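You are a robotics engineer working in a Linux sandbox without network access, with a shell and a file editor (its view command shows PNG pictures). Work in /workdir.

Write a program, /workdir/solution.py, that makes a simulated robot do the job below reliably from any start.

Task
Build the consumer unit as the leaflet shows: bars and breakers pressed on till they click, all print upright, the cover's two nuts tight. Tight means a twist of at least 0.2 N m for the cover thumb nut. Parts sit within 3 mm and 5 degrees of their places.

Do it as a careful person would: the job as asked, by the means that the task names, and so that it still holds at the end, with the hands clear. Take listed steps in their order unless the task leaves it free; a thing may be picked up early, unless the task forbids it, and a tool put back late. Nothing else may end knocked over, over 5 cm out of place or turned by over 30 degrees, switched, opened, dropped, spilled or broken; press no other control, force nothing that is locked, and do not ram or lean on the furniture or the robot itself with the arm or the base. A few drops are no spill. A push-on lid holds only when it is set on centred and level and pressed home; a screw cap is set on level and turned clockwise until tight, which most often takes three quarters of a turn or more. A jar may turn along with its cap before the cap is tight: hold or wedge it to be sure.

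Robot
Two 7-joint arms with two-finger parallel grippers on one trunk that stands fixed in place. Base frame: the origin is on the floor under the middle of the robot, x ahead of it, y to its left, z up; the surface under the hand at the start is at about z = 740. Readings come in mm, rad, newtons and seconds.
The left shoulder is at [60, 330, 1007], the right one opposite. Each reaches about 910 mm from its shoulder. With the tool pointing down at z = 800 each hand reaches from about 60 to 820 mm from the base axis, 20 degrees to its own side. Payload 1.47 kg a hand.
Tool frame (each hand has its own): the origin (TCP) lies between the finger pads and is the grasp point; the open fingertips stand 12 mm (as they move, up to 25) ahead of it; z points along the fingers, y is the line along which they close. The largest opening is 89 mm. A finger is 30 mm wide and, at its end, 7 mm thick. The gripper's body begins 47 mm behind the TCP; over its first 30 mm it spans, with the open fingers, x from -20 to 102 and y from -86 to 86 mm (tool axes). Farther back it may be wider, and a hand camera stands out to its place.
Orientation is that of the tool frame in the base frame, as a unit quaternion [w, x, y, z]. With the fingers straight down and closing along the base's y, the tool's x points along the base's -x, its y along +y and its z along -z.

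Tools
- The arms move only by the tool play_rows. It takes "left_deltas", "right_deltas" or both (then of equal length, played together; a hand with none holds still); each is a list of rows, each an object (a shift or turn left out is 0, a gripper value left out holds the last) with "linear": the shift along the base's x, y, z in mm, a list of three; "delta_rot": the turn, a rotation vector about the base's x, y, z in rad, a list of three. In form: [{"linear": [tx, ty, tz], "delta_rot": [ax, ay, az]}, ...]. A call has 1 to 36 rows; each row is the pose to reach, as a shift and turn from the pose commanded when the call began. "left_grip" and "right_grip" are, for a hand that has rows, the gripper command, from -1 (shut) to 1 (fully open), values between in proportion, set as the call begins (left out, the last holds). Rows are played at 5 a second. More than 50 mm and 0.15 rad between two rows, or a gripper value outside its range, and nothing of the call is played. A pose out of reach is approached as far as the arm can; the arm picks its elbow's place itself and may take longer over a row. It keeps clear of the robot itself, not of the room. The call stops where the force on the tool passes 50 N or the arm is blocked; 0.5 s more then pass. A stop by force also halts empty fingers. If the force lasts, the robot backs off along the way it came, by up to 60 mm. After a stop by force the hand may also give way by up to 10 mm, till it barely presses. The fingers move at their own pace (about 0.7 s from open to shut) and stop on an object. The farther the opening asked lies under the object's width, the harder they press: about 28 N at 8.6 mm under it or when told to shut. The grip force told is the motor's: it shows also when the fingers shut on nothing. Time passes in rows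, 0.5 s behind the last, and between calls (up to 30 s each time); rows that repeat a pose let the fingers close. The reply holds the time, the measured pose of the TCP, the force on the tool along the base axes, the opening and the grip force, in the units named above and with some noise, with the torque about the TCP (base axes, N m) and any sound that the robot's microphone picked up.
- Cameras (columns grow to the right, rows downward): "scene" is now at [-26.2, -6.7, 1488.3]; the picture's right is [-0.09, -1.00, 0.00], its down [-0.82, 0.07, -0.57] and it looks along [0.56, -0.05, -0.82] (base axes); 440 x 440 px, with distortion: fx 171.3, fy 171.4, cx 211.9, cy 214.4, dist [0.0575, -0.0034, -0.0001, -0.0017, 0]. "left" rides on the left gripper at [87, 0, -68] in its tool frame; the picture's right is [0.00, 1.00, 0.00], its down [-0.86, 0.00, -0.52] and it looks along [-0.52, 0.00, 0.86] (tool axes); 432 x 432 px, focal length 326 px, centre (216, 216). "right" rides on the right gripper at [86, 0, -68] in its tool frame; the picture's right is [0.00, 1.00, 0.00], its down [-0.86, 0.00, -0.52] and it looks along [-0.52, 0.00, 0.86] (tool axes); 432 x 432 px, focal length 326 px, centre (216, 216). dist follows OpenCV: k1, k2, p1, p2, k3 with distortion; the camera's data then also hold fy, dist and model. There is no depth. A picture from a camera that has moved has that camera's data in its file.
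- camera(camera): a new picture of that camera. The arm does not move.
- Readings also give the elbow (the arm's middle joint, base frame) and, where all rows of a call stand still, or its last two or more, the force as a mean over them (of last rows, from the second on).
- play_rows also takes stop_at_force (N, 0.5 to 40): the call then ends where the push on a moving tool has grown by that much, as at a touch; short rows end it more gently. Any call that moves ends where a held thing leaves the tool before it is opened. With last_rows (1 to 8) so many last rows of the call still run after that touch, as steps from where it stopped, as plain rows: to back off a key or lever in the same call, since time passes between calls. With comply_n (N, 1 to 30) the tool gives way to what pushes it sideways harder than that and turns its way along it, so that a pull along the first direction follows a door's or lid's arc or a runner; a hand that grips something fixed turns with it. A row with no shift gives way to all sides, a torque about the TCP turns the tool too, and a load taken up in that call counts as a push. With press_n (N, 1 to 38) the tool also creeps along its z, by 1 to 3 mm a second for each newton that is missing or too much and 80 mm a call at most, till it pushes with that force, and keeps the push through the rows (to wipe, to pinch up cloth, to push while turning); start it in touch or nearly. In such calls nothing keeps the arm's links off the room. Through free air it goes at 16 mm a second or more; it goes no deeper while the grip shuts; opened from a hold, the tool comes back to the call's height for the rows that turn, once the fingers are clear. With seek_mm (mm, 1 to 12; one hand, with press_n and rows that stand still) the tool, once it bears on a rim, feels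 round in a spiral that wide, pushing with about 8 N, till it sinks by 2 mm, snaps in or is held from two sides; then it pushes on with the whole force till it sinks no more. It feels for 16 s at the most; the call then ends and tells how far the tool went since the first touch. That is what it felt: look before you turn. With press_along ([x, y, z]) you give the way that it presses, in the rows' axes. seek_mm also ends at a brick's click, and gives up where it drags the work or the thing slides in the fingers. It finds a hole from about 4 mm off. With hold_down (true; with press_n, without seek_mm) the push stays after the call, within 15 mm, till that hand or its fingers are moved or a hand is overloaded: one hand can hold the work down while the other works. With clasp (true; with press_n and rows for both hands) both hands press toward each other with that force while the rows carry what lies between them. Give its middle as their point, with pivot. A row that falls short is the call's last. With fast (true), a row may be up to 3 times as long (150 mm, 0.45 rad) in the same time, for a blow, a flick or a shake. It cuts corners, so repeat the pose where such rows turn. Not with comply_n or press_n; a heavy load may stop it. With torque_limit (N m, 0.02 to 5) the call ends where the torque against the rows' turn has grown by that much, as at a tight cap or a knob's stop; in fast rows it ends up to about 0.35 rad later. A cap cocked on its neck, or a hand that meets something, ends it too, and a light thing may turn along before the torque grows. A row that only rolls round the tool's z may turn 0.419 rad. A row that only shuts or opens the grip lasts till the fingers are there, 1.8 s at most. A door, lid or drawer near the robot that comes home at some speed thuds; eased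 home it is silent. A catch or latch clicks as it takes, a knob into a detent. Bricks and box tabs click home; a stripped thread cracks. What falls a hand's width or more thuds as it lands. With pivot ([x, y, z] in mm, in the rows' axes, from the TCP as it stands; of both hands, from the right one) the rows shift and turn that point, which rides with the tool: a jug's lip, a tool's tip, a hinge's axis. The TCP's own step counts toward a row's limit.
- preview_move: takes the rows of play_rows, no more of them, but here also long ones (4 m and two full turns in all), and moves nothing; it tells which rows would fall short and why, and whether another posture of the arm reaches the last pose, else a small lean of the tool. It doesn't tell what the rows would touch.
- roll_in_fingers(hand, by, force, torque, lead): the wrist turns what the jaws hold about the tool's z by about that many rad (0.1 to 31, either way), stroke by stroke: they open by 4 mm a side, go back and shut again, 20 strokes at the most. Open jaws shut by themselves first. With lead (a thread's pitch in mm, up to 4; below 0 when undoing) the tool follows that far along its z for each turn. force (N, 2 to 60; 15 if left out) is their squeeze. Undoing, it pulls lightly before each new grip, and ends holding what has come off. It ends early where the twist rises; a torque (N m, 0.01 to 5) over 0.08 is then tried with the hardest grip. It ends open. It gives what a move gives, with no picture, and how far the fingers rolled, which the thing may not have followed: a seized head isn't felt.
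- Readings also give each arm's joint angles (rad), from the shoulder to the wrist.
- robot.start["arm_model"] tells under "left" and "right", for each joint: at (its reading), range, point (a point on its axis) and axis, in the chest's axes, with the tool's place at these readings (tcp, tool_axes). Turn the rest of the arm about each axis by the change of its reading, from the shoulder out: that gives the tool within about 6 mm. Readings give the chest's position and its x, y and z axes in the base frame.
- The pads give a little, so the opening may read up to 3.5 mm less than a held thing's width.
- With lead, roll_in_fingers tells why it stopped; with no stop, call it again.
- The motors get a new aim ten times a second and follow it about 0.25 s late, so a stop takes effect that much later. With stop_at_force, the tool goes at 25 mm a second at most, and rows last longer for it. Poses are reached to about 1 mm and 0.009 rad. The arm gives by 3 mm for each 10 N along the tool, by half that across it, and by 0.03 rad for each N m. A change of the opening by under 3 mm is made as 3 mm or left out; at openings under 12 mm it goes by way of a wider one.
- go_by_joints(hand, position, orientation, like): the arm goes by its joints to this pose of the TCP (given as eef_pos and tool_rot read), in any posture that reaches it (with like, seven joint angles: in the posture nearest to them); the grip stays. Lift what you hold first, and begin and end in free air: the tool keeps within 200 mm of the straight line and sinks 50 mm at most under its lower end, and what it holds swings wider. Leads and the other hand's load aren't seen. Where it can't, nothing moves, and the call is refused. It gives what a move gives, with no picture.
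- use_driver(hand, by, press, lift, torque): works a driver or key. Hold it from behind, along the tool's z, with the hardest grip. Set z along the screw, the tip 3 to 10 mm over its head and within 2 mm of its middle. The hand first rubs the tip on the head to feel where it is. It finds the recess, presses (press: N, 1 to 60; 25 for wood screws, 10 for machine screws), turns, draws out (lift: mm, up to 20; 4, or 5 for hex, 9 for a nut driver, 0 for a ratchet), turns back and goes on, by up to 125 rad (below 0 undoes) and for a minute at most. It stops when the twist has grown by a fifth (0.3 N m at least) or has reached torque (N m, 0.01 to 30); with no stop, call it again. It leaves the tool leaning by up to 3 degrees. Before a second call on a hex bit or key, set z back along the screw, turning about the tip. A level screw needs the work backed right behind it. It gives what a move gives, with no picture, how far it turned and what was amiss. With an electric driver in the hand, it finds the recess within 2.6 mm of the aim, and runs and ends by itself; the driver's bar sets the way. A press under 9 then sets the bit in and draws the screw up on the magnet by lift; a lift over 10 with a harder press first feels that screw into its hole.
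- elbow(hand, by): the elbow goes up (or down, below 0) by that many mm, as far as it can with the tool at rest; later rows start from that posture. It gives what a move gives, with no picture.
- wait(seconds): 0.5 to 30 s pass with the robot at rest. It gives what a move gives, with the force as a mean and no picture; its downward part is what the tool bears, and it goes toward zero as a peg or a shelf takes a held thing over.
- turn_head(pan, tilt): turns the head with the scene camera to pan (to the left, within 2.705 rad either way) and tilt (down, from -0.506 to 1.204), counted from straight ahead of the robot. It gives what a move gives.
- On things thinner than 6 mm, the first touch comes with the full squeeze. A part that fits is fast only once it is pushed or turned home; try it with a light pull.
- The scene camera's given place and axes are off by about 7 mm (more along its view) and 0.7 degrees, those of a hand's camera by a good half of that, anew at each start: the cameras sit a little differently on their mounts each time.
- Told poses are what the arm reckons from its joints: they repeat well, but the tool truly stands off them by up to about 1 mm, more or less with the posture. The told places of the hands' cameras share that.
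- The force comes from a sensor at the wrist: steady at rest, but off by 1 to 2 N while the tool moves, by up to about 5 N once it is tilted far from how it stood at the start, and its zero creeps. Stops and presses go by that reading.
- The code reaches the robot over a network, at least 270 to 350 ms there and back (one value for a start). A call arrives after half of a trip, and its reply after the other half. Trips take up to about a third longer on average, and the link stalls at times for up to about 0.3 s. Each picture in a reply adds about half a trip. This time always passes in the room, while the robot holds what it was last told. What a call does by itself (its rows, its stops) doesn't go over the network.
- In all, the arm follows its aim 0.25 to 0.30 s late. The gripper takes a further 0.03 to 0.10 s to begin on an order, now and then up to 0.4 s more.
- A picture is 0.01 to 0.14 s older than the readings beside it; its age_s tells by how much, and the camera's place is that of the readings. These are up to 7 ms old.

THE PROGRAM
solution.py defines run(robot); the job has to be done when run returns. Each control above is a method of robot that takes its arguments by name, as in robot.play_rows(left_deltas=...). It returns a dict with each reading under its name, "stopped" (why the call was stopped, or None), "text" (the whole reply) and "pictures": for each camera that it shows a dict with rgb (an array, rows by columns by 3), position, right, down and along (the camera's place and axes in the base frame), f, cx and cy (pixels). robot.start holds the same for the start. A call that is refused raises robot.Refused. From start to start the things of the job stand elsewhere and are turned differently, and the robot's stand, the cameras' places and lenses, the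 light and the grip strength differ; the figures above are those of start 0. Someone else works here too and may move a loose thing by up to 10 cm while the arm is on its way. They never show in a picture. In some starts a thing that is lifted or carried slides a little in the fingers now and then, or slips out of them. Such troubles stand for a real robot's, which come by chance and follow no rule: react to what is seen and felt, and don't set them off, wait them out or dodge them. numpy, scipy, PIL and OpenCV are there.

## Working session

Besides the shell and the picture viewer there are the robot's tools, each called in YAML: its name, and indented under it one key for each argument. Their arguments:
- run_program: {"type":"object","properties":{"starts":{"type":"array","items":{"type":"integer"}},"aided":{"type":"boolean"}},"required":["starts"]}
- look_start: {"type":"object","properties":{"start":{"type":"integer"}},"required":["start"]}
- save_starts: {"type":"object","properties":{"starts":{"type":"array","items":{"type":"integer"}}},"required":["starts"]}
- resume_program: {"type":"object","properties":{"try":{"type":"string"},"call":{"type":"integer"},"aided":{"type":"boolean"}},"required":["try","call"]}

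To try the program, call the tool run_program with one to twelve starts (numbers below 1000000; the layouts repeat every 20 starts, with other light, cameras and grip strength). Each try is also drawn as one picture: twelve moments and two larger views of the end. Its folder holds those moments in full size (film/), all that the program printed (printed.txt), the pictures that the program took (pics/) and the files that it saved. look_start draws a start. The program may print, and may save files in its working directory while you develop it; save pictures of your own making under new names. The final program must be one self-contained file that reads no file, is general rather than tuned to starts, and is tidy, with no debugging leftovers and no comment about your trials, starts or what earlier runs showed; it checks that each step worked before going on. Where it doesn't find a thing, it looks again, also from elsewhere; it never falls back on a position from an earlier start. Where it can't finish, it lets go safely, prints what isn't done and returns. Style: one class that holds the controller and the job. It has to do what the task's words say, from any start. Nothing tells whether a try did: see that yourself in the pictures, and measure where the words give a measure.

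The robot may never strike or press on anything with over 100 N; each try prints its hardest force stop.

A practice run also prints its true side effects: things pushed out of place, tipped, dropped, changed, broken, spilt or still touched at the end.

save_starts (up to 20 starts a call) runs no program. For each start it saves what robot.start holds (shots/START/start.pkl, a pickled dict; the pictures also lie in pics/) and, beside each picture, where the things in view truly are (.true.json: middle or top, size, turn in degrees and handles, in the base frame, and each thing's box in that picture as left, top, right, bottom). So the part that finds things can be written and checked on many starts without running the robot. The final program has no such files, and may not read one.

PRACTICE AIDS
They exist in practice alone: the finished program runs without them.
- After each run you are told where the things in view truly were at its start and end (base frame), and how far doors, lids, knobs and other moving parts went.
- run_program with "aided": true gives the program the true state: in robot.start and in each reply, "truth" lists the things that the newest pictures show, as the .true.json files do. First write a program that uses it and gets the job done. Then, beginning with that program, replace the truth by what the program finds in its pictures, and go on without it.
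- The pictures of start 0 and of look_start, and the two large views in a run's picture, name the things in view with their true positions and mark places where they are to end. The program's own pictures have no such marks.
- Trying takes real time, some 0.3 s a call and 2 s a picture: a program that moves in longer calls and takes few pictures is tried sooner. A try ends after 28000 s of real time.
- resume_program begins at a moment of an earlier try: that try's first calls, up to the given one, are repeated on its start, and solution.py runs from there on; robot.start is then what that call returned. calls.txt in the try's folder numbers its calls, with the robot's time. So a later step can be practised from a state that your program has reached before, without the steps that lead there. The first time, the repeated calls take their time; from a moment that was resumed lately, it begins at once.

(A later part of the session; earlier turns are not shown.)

View /tmp/m.png

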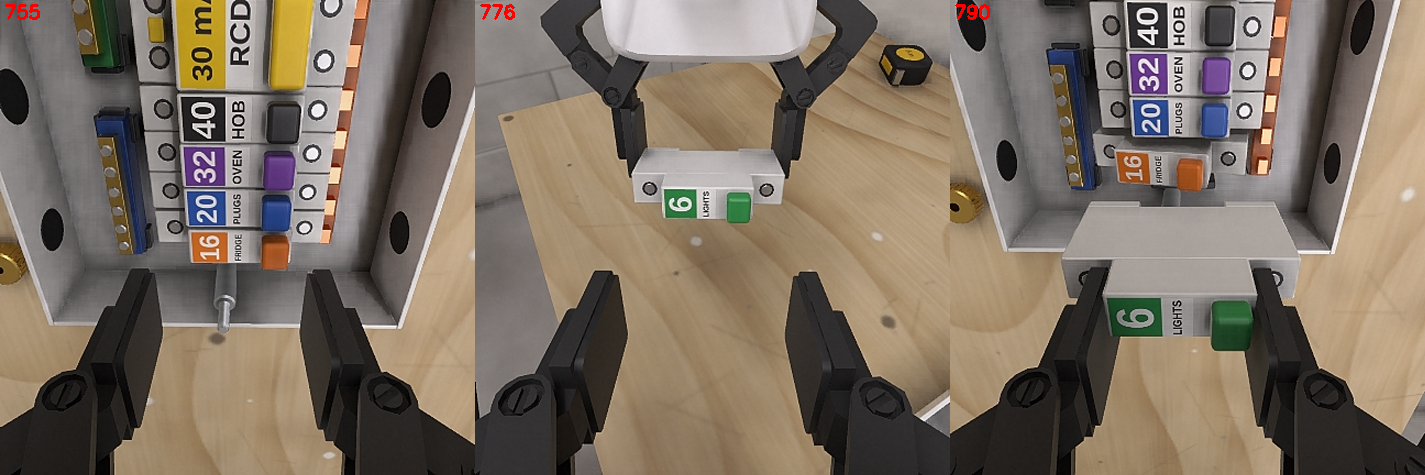

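```bash
cd /workdir && wc -l src/* && cat mk.sh && cat src/p1* src/p2*
```

```text
  174 src/p1_geometry.py
  277 src/p2_models.py
  301 src/p3_motion.py
  258 src/p4_vision.py
  290 src/p5_search.py
  176 src/p6_plan.py
  373 src/p7_job.py
 1849 total
#!/bin/sh
# mk.sh [final]: assemble solution.py from src/ (with the dev hooks unless "final")
cd /workdir
cat src/p*.py > solution.py
[ "$1" = final ] || cat dev/hooks.py >> solution.py
python -m py_compile solution.py && wc -l solution.py
"""Builds the consumer unit: three bars, seven modules, the cover and its two nuts.

Every thing is modelled as a few boxes. The same model serves to find it in the
hand cameras' pictures, to measure its pose from its edges, to choose grasps and
to keep the arms clear of it. Lengths are in mm, angles in rad; a pose is a 4x4
matrix, and a box is the 4x4 map of the cube [-1, 1]^3.
"""
import contextlib
import functools
import itertools
from types import SimpleNamespace

import cv2
import numpy as np
from scipy.optimize import linear_sum_assignment
from scipy.spatial.transform import Rotation

cv2.setNumThreads(1)

X, Y, Z = np.eye(3)
HANDS = ("left", "right")
OTHER = {"left": "right", "right": "left"}


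# ---------------------------------------------------------------- geometry

def dot(a, b):
    return np.sum(a * b, axis=-1)


def length(v):
    return np.linalg.norm(v, axis=-1)


def unit(v):
    return v / np.maximum(length(v), 1e-12)[..., None]


def turn(axis, angle):
    """Rotation matrices about unit axes; both arguments broadcast."""
    angle = np.asarray(angle, float)[..., None, None]
    cross = np.cross(np.asarray(axis, float)[..., None, :], -np.eye(3))
    return np.eye(3) + np.sin(angle) * cross + (1 - np.cos(angle)) * (cross @ cross)


def turn_vector(rotation):
    return Rotation.from_matrix(rotation).as_rotvec()


def squared(matrix):
    """The rotation nearest to a matrix."""
    u, _, v = np.linalg.svd(matrix)
    return u @ v


def rotate(rotation, v):
    return (rotation @ np.asarray(v, float)[..., None])[..., 0]


def frame(rotation=np.eye(3), position=(0, 0, 0)):
    rotation, position = np.asarray(rotation, float), np.asarray(position, float)
    pose = np.zeros(np.broadcast_shapes(rotation.shape[:-2], position.shape[:-1]) + (4, 4))
    pose[..., :3, :3], pose[..., :3, 3], pose[..., 3, 3] = rotation, position, 1
    return pose


def shift(v):
    return frame(position=v)


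def spin(axis, angle, about=(0, 0, 0)):
    """The pose change that turns about an axis through a point."""
    rotation = turn(axis, angle)
    return frame(rotation, about - rotate(rotation, about))


def place(pose, points):
    return rotate(pose[..., :3, :3], points) + pose[..., :3, 3]


def inverse(pose):
    return np.linalg.inv(pose)


def apart(a, b, point=(0, 0, 0)):
    """How far two poses put a point apart, and the angle between them."""
    return length(place(a, point) - place(b, point)), length(turn_vector(a[:3, :3] @ b[:3, :3].T))


def angle_about(axis, p, q):
    """The turn about an axis that brings p toward q."""
    return np.arctan2(dot(axis, np.cross(p, q)), dot(p, q) - dot(axis, p) * dot(axis, q))


def angles_for(h, axis, p, value):
    """The two turns of p about an axis after which h . p equals a value (NaN if none)."""
    fixed = dot(h, axis) * dot(axis, p)
    a, b = dot(h, p) - fixed, dot(h, np.cross(axis, p))
    cosine = (value - fixed) / np.maximum(np.hypot(a, b), 1e-9)
    spread = np.where(abs(cosine) <= 1, np.arccos(np.clip(cosine, -1, 1)), np.nan)
    return np.arctan2(b, a) + np.stack([spread, -spread])


def box(x0, x1, y0, y1, z0, z1):
    low, high = np.array([x0, y0, z0], float), np.array([x1, y1, z1], float)
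    return frame(np.diag(abs(high - low) / 2), (low + high) / 2)


def beam(a, b, half_width, half_thickness, side=X, overhang=0.0):
    """Boxes that run from a to b, with their width as nearly along `side` as can be."""
    a, b = np.asarray(a, float), np.asarray(b, float)
    along = unit(b - a)
    normal = unit(np.cross(along, side) + 1e-6)
    columns = [np.cross(normal, along) * half_width, normal * half_thickness,
               (b - a) / 2 + along * overhang]
    return frame(np.stack(columns, -1), (a + b) / 2)


def extent(boxes):
    """Half the size of the boxes along the axes of the frame they are given in."""
    return abs(boxes[..., :3, :3]).sum(-1)


def lowest(boxes):
    return (boxes[..., 2, 3] - extent(boxes)[..., 2]).min(-1)


def separation(a, b):
    """A lower bound on the distance of paired boxes; below zero they overlap."""
    edges_a, edges_b = a[:, :3, :3], b[:, :3, :3]
    axes_a, axes_b = unit(edges_a.swapaxes(1, 2)), unit(edges_b.swapaxes(1, 2))
    crossed = np.cross(axes_a[:, :, None], axes_b[:, None]).reshape(-1, 9, 3)
    axes = np.concatenate([axes_a, axes_b, unit(crossed + 1e-9)], 1)
    between = abs(axes @ (b[:, :3, 3:] - a[:, :3, 3:]))[..., 0]
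    return (between - abs(axes @ edges_a).sum(-1) - abs(axes @ edges_b).sum(-1)).max(-1)


def clearance(movers, obstacles, cap=20.0):
    """For each set of boxes (..., n, 4, 4), its distance from the obstacles, up to a cap."""
    sets = movers.reshape((-1,) + movers.shape[-3:])
    result = np.full(len(sets), float(cap))
    centres, halves = obstacles[:, :3, 3].astype("f4"), extent(obstacles).astype("f4")
    for first in range(0, len(sets), 64):
        chunk = sets[first:first + 64]
        own_centres, own_halves = chunk[..., :3, 3].astype("f4"), extent(chunk).astype("f4")
        near = np.ones(chunk.shape[:2] + (len(obstacles),), bool)
        for k in range(3):
            near &= (abs(own_centres[..., k, None] - centres[:, k])
                     < own_halves[..., k, None] + halves[:, k] + cap)
        i, j, k = np.nonzero(near)
        if len(i):
            np.minimum.at(result, first + i, separation(chunk[i, j], obstacles[k]))
    return result.reshape(movers.shape[:-3])


def hidden(points, eye, boxes, skin=0.25):
    """Which points have a box between them and the eye; the boxes' outer skin is clear."""
    if not len(points):
        return np.zeros(0, bool)
    middle = points.mean(0)
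    sight = eye - middle
    offsets = boxes[:, :3, 3] - middle
    nearest = np.clip(offsets @ sight / (sight @ sight), 0, 1)[:, None] * sight
    boxes = boxes[length(offsets - nearest) < length(extent(boxes)) + length(points - middle).max()]
    into = inverse(boxes).astype("f4")
    bound = np.maximum(1 - skin / np.linalg.norm(boxes[:, :3, :3], axis=1), 0.01)[..., None].astype("f4")
    start = into[:, :3, :3] @ points.T.astype("f4") + into[:, :3, 3:]
    way = place(into, eye).astype("f4")[..., None] - start
    way[way == 0] = 1e-9
    a, b = (-bound - start) / way, (bound - start) / way
    enter, leave = np.minimum(a, b).max(1), np.maximum(a, b).min(1)
    return ((leave > np.maximum(enter, 0)) & (enter < 1)).any(0)


# ---------------------------------------------------------------- models

# The ranges of hue (degrees), saturation and brightness in which each material shows.
COLOURS = {
    "white": ((-180, 180), (0, 0.15), (0.35, 9)), "black": ((10, 60), (0, 0.36), (0, 0.38)),
    "hole": ((-180, 180), (0, 1), (0, 0.3)), "wood": ((32, 42), (0.22, 0.4), (0.45, 1.1)),
    "red": ((-6, 12), (0.42, 1), (0.25, 9)), "orange": ((19, 27), (0.48, 1), (0.25, 9)),
    "yellow": ((42, 51), (0.45, 1), (0.35, 9)), "brass": ((34, 58), (0.44, 1), (0.25, 9)),
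    "green": ((85, 145), (0.25, 1), (0.15, 9)), "blue": ((215, 240), (0.25, 1), (0.2, 9)),
    "purple": ((262, 300), (0.2, 1), (0.2, 9)),
}
UPRIGHT = [np.eye(3)]
ON_A_SIDE = list(turn(Y, [np.pi / 2, -np.pi / 2]))
ON_AN_END = list(turn(X, [np.pi / 2, -np.pi / 2]))
ANYHOW = (UPRIGHT + ON_A_SIDE + ON_AN_END + [turn(X, np.pi)]
          + [turn(Y, np.arccos(1 - k / 25)) @ turn(Z, 2.4 * k) for k in np.arange(0.5, 50)])
FULL_OPENING = 88.9


def ring(centre, axis, radius, count=16):
    """Points on a circle and its direction at each."""
    spokes = rotate(turn(axis, np.arange(count) * 2 * np.pi / count), np.roll(axis, 1))
    return centre + radius * spokes, np.cross(axis, spokes)


def line(a, b, count):
    """Points on a straight edge and its direction at each."""
    points = np.linspace(a, b, count)
    return points, np.tile(unit(points[-1] - points[0]), (count, 1))


def make_shape(parts, rests, step, marks=(), box_edges=True, **traits):
    """Samples the visible edges and faces of a union of (material, box) parts.

    A later part covers an earlier one, and parts 1 mm thin are only paint. `marks` are
    further edges and `rests` the rotations in which the thing can lie on the table.
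    Its traits are: `pinches`, the (box, axis) pairs that it may be gripped across;
    `slides`, sideways offsets of the fingers there; `yaws`, the range in which it may be
    turned on the table; `twins`, in how many turns it fits its place; and `entry`, the
    height above its place from which it passes close by other things.
    """
    boxes = np.array([b for _, b in parts])
    materials = np.array(["air"] + [m for m, _ in parts])
    into = inverse(boxes)[:, None]

    def material_at(points):
        inside = (abs(place(into, points)) <= 1).all(-1)
        return materials[(inside * np.arange(1, len(boxes) + 1)[:, None]).max(0)]

    def spread(half):
        count = max(1, round(2 * length(half) / step))
        return ((np.arange(count) + 0.5) / count * 2 - 1)[:, None] * half

    def inset(half):
        span = max(length(half) - 1.8, 0)
        return np.linspace(-span, span, 2 + int(span / step))[:, None] * unit(half)

    edges, faces = list(marks), []
    for material, b in parts:
        centre = b[:3, 3]
        for k in range(3):
            u, v, w = np.roll(b[:3, :3].T, k, axis=0)
            for su, sv in itertools.product((-1, 1), repeat=2):
                points = centre + su * u + sv * v + spread(w)
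                around = np.array([material_at(points + 0.3 * (i * unit(u) + j * unit(v)))
                                   for i, j in ((1, 1), (1, -1), (-1, -1), (-1, 1))])
                air = (around == "air").sum(0)
                mixed = ((around != "air") & (around != material)).any(0)
                points = points[(air == 3) | (mixed & (air > 0))]
                if box_edges:
                    edges.append((points, np.tile(unit(w), (len(points), 1))))
            for side in (w, -w):
                points = centre + side + (inset(u)[:, None] + inset(v)).reshape(-1, 3)
                points = points[(material_at(points + 0.3 * unit(side)) == "air")
                                & (material_at(points - 0.3 * unit(side)) == material)]
                if min(length(u), length(v)) > 2.2 and (material in COLOURS or material == "paint"):
                    faces.append((points, np.tile(unit(side), (len(points), 1)),
                                  np.full(len(points), material, "U8")))
    edge_points, edge_ways = map(np.concatenate, zip(*edges))
    distinct = np.sort(np.unique(np.round(edge_points, 1), axis=0, return_index=True)[1])
    face_points, face_normals, face_materials = map(np.concatenate, zip(*faces))
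    volumes = abs(np.linalg.det(boxes))
    solid = np.array([np.linalg.norm(b[:3, :3], axis=0).min() > 0.51 for b in boxes])
    return SimpleNamespace(
        **{"slides": [0], "yaws": (-np.pi, np.pi), "twins": 1, **traits},
        parts=parts, boxes=boxes[solid], rests=rests, box_edges=box_edges, grasps=None,
        centre=volumes @ boxes[:, :3, 3] / volumes.sum(), radius=length(edge_points[:, :2]).max(),
        edges=edge_points[distinct], edge_ways=edge_ways[distinct],
        faces=face_points, normals=face_normals, materials=face_materials)


def module_shape(width):
    """A breaker or switch: x across the rail's slot, the toggle toward -y, z up."""
    w = width / 2
    body, nose = box(-w, w, -40, 40, 5, 44), box(-w, w, -22.5, 22.5, 44, 62)
    parts = [("white", body), ("white", nose),
             ("white", box(-w, w, -40, -18.5, 0, 5)), ("white", box(-w, w, 18.5, 40, 0, 5)),
             ("paint", box(2.5 - w, w - 2.5, -21, -10, 62, 70)),
             ("paint", box(0.8 - w, w - 0.8, 4, 21.7, 61, 62))]
    return make_shape(parts, UPRIGHT + ON_A_SIDE + ON_AN_END, 3.0, entry=25, pinches=[
        (nose, 1), (body, 1), (body, 0),
        (box(-w, w, -40, -23, 0, 44), 2), (box(-w, w, 23, 40, 0, 44), 2)])


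def terminal_shape():
    body = box(-40, 40, -7, 7, 0, 16)
    parts = [("paint", body), ("metal", box(-34, 34, -4, 4, 16, 25))]
    screws = [ring(np.array([x, 0, 27]), Z, 2.85, 10) for x in np.arange(-27.5, 28, 11)]
    return make_shape(parts, UPRIGHT + ON_AN_END[:1], 3.0, screws, twins=2, entry=12,
                      pinches=[(body, 1), (body, 0), (box(-34, 34, -4, 4, 0, 27), 2)])


def busbar_shape():
    body = box(-80, 80, -6, 6, 0, 20)
    teeth = [("copper", box(x - 4.5, x + 4.5, -3, 3, 20, 27)) for x in range(-72, 73, 18)]
    return make_shape([("paint", body)] + teeth, UPRIGHT + ON_AN_END[:1], 3.0, twins=2, entry=12,
                      pinches=[(body, 1), (box(-76, 76, -5, 5, 0, 27), 2)])


def nut_shape():
    parts = [("brass", box(-12.2, 12.2, -4.6, 4.6, 0, 16)), ("brass", box(-4.6, 4.6, -12.2, 12.2, 0, 16)),
             ("brass", box(-9.2, 9.2, -9.2, 9.2, 0, 16)), ("hole", box(-2.3, 2.3, -2.3, 2.3, 15, 16))]
    rings = [ring(15.6 * Z, Z, 12.8, 28), ring(0.5 * Z, Z, 12.8, 28), ring(16 * Z, Z, 3, 10)]
    sides = [line((x, 0, 2), (x, 0, 14), 7) for x in (-12.8, 12.8)]
    across = box(-NUT_WIDTH / 2, NUT_WIDTH / 2, -1.5, 1.5, 5.5, NUT_HEIGHT)
    return make_shape(parts, UPRIGHT, 3.0, rings + sides, box_edges=False, yaws=(0, 0), twins=8, entry=11,
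                      slides=[-10, 0, 10], pinches=[(spin(Z, k * np.pi / 8) @ across, 0) for k in range(8)])


def cover_shape():
    ribs = [box(-80, 80, y - 6, y + 6, 3, 21) for y in (42, -58)]
    parts = [("white", box(-118, 118, 15.5, 100, 0, 3)), ("white", box(-118, 118, -100, -31.5, 0, 3)),
             ("white", box(-118, -82, -31.5, 15.5, 0, 3)), ("white", box(82, 118, -31.5, 15.5, 0, 3)),
             ("yellow", box(-75, 75, -89, -77, 2, 3))] + [("grey", rib) for rib in ribs]
    rings = [ring(np.array([x, 0, 3]), Z, 4, 10) for x in (-STUD_X, STUD_X)]
    return make_shape(parts, UPRIGHT, 5.0, rings, entry=28, pinches=[(ribs[0], 1)])


def base_shape(added=()):
    """The base and the parts added to it: x runs toward the main switch, y toward the terminal bars."""
    parts = [("white", box(-115, 115, -97, 97, 0, 3)), ("metal", box(-81.8, 81.8, -25.5, 9.5, 11.2, 12.3))]
    rings = []
    for s in (-1, 1):
        parts += [("white", box(-118, 118, s * 97, s * 100, 0, RIM)),
                  ("white", box(s * 115, s * 118, -97, 97, 0, RIM)),
                  ("black", box(s * 81.8, s * 86.4, -27.5, 11.5, 3, 29.5)),
                  ("black", box(s * 80.8, s * 83.3, -64.7, -48.8, 3, 11.7)),
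                  ("black", box(s * 67, s * 80.8, -64.7, -62.2, 3, 11.7))]
        for x in (-52, 52):
            parts.append(("black", box(x + s * 40.8, x + s * 43.3, 47.8, 68.2, 3, 11.7)))
            parts += [("black", box(x + s * 27, x + s * 40.8, y, y + 2.5, 3, 11.7)) for y in (47.8, 65.7)]
        rings += [ring(np.array([x, s * y, 28]), Y, 12) for x in (-70, 0, 70) for y in (97, 100.4)]
    for name, kind in KINDS.items():
        if name in BARS:
            x, y, half = kind.seat[0], kind.seat[1], (80, 6) if name == "busbar" else (40, 7)
            parts.append((kind.paint, box(x - half[0], x + half[0], y - half[1], y + half[1], 2.3, 3.3)))
        elif name in MODULES:
            x, half = kind.seat[0], 17 if kind.shape == "double" else 8
            parts.append((kind.paint, box(x - half, x + half, -6.7, 3.9, 12, 13)))
    shape = make_shape(parts + list(added), UPRIGHT, 6.0, rings)
    posts = [box(x - r, x + r, -r, r, 3, top) for x in (-STUD_X, STUD_X) for r, top in ((5.3, RIM), (3, STUD_TOP))]
    shape.boxes = np.concatenate([shape.boxes, posts])
    return shape


def leaflet_shape():
    """A board that faces the robot and leans back over its foot, with bare table before it."""
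    parts = [("wood", box(-260, 260, -125, -100, -0.9, 0)), ("foot", box(-210, 210, -94, 96.5, 0, 2)),
             ("white", beam((0, -95, 1), (0, 93, 264), 210, 1))]
    parts += [("wood", box(s * 215, s * 260, -100, 0, -0.9, 0)) for s in (-1, 1)]
    marks = [line((-208, -96.5, 1), (208, -96.5, 1), 50)]
    for x in (-210.3, 210.3):
        marks += [line((x, -90, 2), (x, 94, 2), 20), line((x, -93, 6), (x, 90, 262), 30)]
    return make_shape(parts, UPRIGHT, 12.0, marks, box_edges=False, yaws=(-2.6, -0.5))


def finger_tip(opening):
    """How far the fingertips stand ahead of the TCP."""
    return np.sqrt(55 ** 2 - (opening / 2 - 9) ** 2) - 29.2


def finger_outline(opening):
    """The edges that the fully open fingers show their camera, in the tool's frame."""
    w, lines = opening / 2, []
    for s in (-1, 1):
        lines += [line((16, s * (w + 3), 9.5), (16, s * (w + 6), 9.5), 6),
                  line((16, s * (w + 6.7), 7.5), (16, s * (w + 6.7), -2.5), 10),
                  line((-10, s * w, 10.85), (10, s * w, 10.85), 12),
                  line((-14.6, s * w, 6), (-14.6, s * w, -14), 14)]
    return tuple(map(np.concatenate, zip(*lines)))


def gripper_boxes(opening):
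    """The gripper in its tool frame: two pads first, then the rest from front to back."""
    w, tip = opening / 2, finger_tip(opening)
    elbow_y, elbow_z = 52 + 0.7 * w, -44 - 0.013 * w * w
    sides = [[box(-15, 15, s * w, s * (w + 7), tip - 42, tip),
              box(-8, 8, s * (w + 7), s * (w + 14.5), tip - 42, tip - 9),
              box(-14, 14, s * (w + 1), s * (w + 20), -50, tip - 40),
              beam((0, s * (w + 14), tip - 46), (0, s * elbow_y, elbow_z), 11, 7, overhang=3)] for s in (-1, 1)]
    return np.array([b for pair in zip(*sides) for b in pair] + [
        box(-25, 33, -55, 55, -100, -47), box(-9, 9, -elbow_y - 4, elbow_y + 4, -90, elbow_z),
        box(74, 110, -15, 15, -101, -66), box(33, 80, -7, 7, -128, -90), box(-58, -25, -22, 22, -123, -81),
        box(-39, 39, -53, 53, -150, -100), box(-43, 43, -43, 43, -200, -150)])


def make_grasps(shape):
    """Tool poses in a shape's frame at which the pads bear well on one of its pinches.

    Grasps of one group differ only a little in where they take hold.
    """
    def grid(u, v, inset, spacing, most):
        rows = []
        for half in (u, v):
            span = max(length(half) - inset, 0)
            count = min(2 * round(span / spacing) + 1, most)
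            rows.append(np.linspace(-span, span, count)[:, None] * unit(half) * (count > 1))
        return (rows[0][:, None] + rows[1]).reshape(-1, 3)

    found, turns = [], np.arange(24) * np.pi / 12
    for b, k in shape.pinches:
        closing, u, v = np.roll(b[:3, :3].T, -k, axis=0)
        width, area = 2 * length(closing), 4 * length(u) * length(v)
        tips, spots = b[:3, 3] + grid(u, v, 1.5, 3.7, 15), b[:3, 3] + grid(u, v, 0.8, 1.6, 61)
        boxes = gripper_boxes(width + 0.6)
        for y, angle, slide in itertools.product((unit(closing), -unit(closing)), turns, shape.slides):
            z = turn(y, angle) @ unit(u)
            axes = np.stack([np.cross(y, z), y, z], 1)
            tools = frame(axes, tips + slide * axes[:, 0] - finger_tip(width) * z)
            local = (spots - tips[:, None]) @ axes
            on_pad = (abs(local[..., 0] - slide) < 15) & (local[..., 2] < 0) & (local[..., 2] > -36)
            bearing = np.minimum(on_pad.mean(1) * area / min(area, 260), 1)
            keep = bearing > 0.4
            keep[keep] = ((clearance(tools[keep, None] @ boxes[:2], shape.boxes, 1) > 0.1)
                          & (clearance(tools[keep, None] @ boxes[2:], shape.boxes, 3) > 2))
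            contacts = on_pad[keep] @ spots / on_pad[keep].sum(1)[:, None]
            lever = length(np.cross(contacts - shape.centre, y))
            costs = 2 * (1 - bearing[keep]) ** 2 + (lever / 45) ** 2 + (abs(slide) / 20) ** 2
            groups = 1000 * len(found) + np.round(contacts / 28) @ (100, 10, 1)
            found.append((tools[keep], np.full(keep.sum(), width), contacts, costs, groups))
    fields = ("tools", "widths", "contacts", "costs", "groups")
    return SimpleNamespace(**dict(zip(fields, map(np.concatenate, zip(*found)))))


def subset(grasps, index):
    return SimpleNamespace(**{field: values[[index]] for field, values in vars(grasps).items()})


RIM, STUD_X, STUD_TOP = 54.0, 101.0, 73.0
NOSE_TOP, THREAD_TOP, NUT_WIDTH, NUT_HEIGHT = 69.8, 63.0, 26.4, 16.0
BARS = ("busbar", "earth bar", "neutral bar")
MODULES = ("main switch", "earth leakage module", "hob breaker", "oven breaker",
           "socket breaker", "fridge breaker", "light breaker")
NUTS = ("first nut", "second nut")
PARTS = BARS + MODULES + ("cover",) + NUTS

# Every thing's shape, the colour of its painted faces and its place in the base's frame.
KINDS = {name: SimpleNamespace(shape=shape, paint=paint, seat=seat and np.array(seat, float))
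         for name, shape, paint, seat in [
    ("leaflet", "leaflet", None, None),
    ("base", "base", None, None),
    ("busbar", "busbar", "orange", (0, -55.5, 3)),
    ("earth bar", "terminal", "green", (52, 58, 3)),
    ("neutral bar", "terminal", "blue", (-52, 58, 3)),
    ("main switch", "double", "red", (63, -8, 7.8)),
    ("earth leakage module", "double", "yellow", (27, -8, 7.8)),
    ("hob breaker", "single", "black", (0, -8, 7.8)),
    ("oven breaker", "single", "purple", (-18, -8, 7.8)),
    ("socket breaker", "single", "blue", (-36, -8, 7.8)),
    ("fridge breaker", "single", "orange", (-54, -8, 7.8)),
    ("light breaker", "single", "green", (-72, -8, 7.8)),
    ("cover", "cover", None, (0, 0, RIM)),
    ("first nut", "nut", None, (STUD_X, 0, THREAD_TOP)),
    ("second nut", "nut", None, (-STUD_X, 0, THREAD_TOP)),
]}
```

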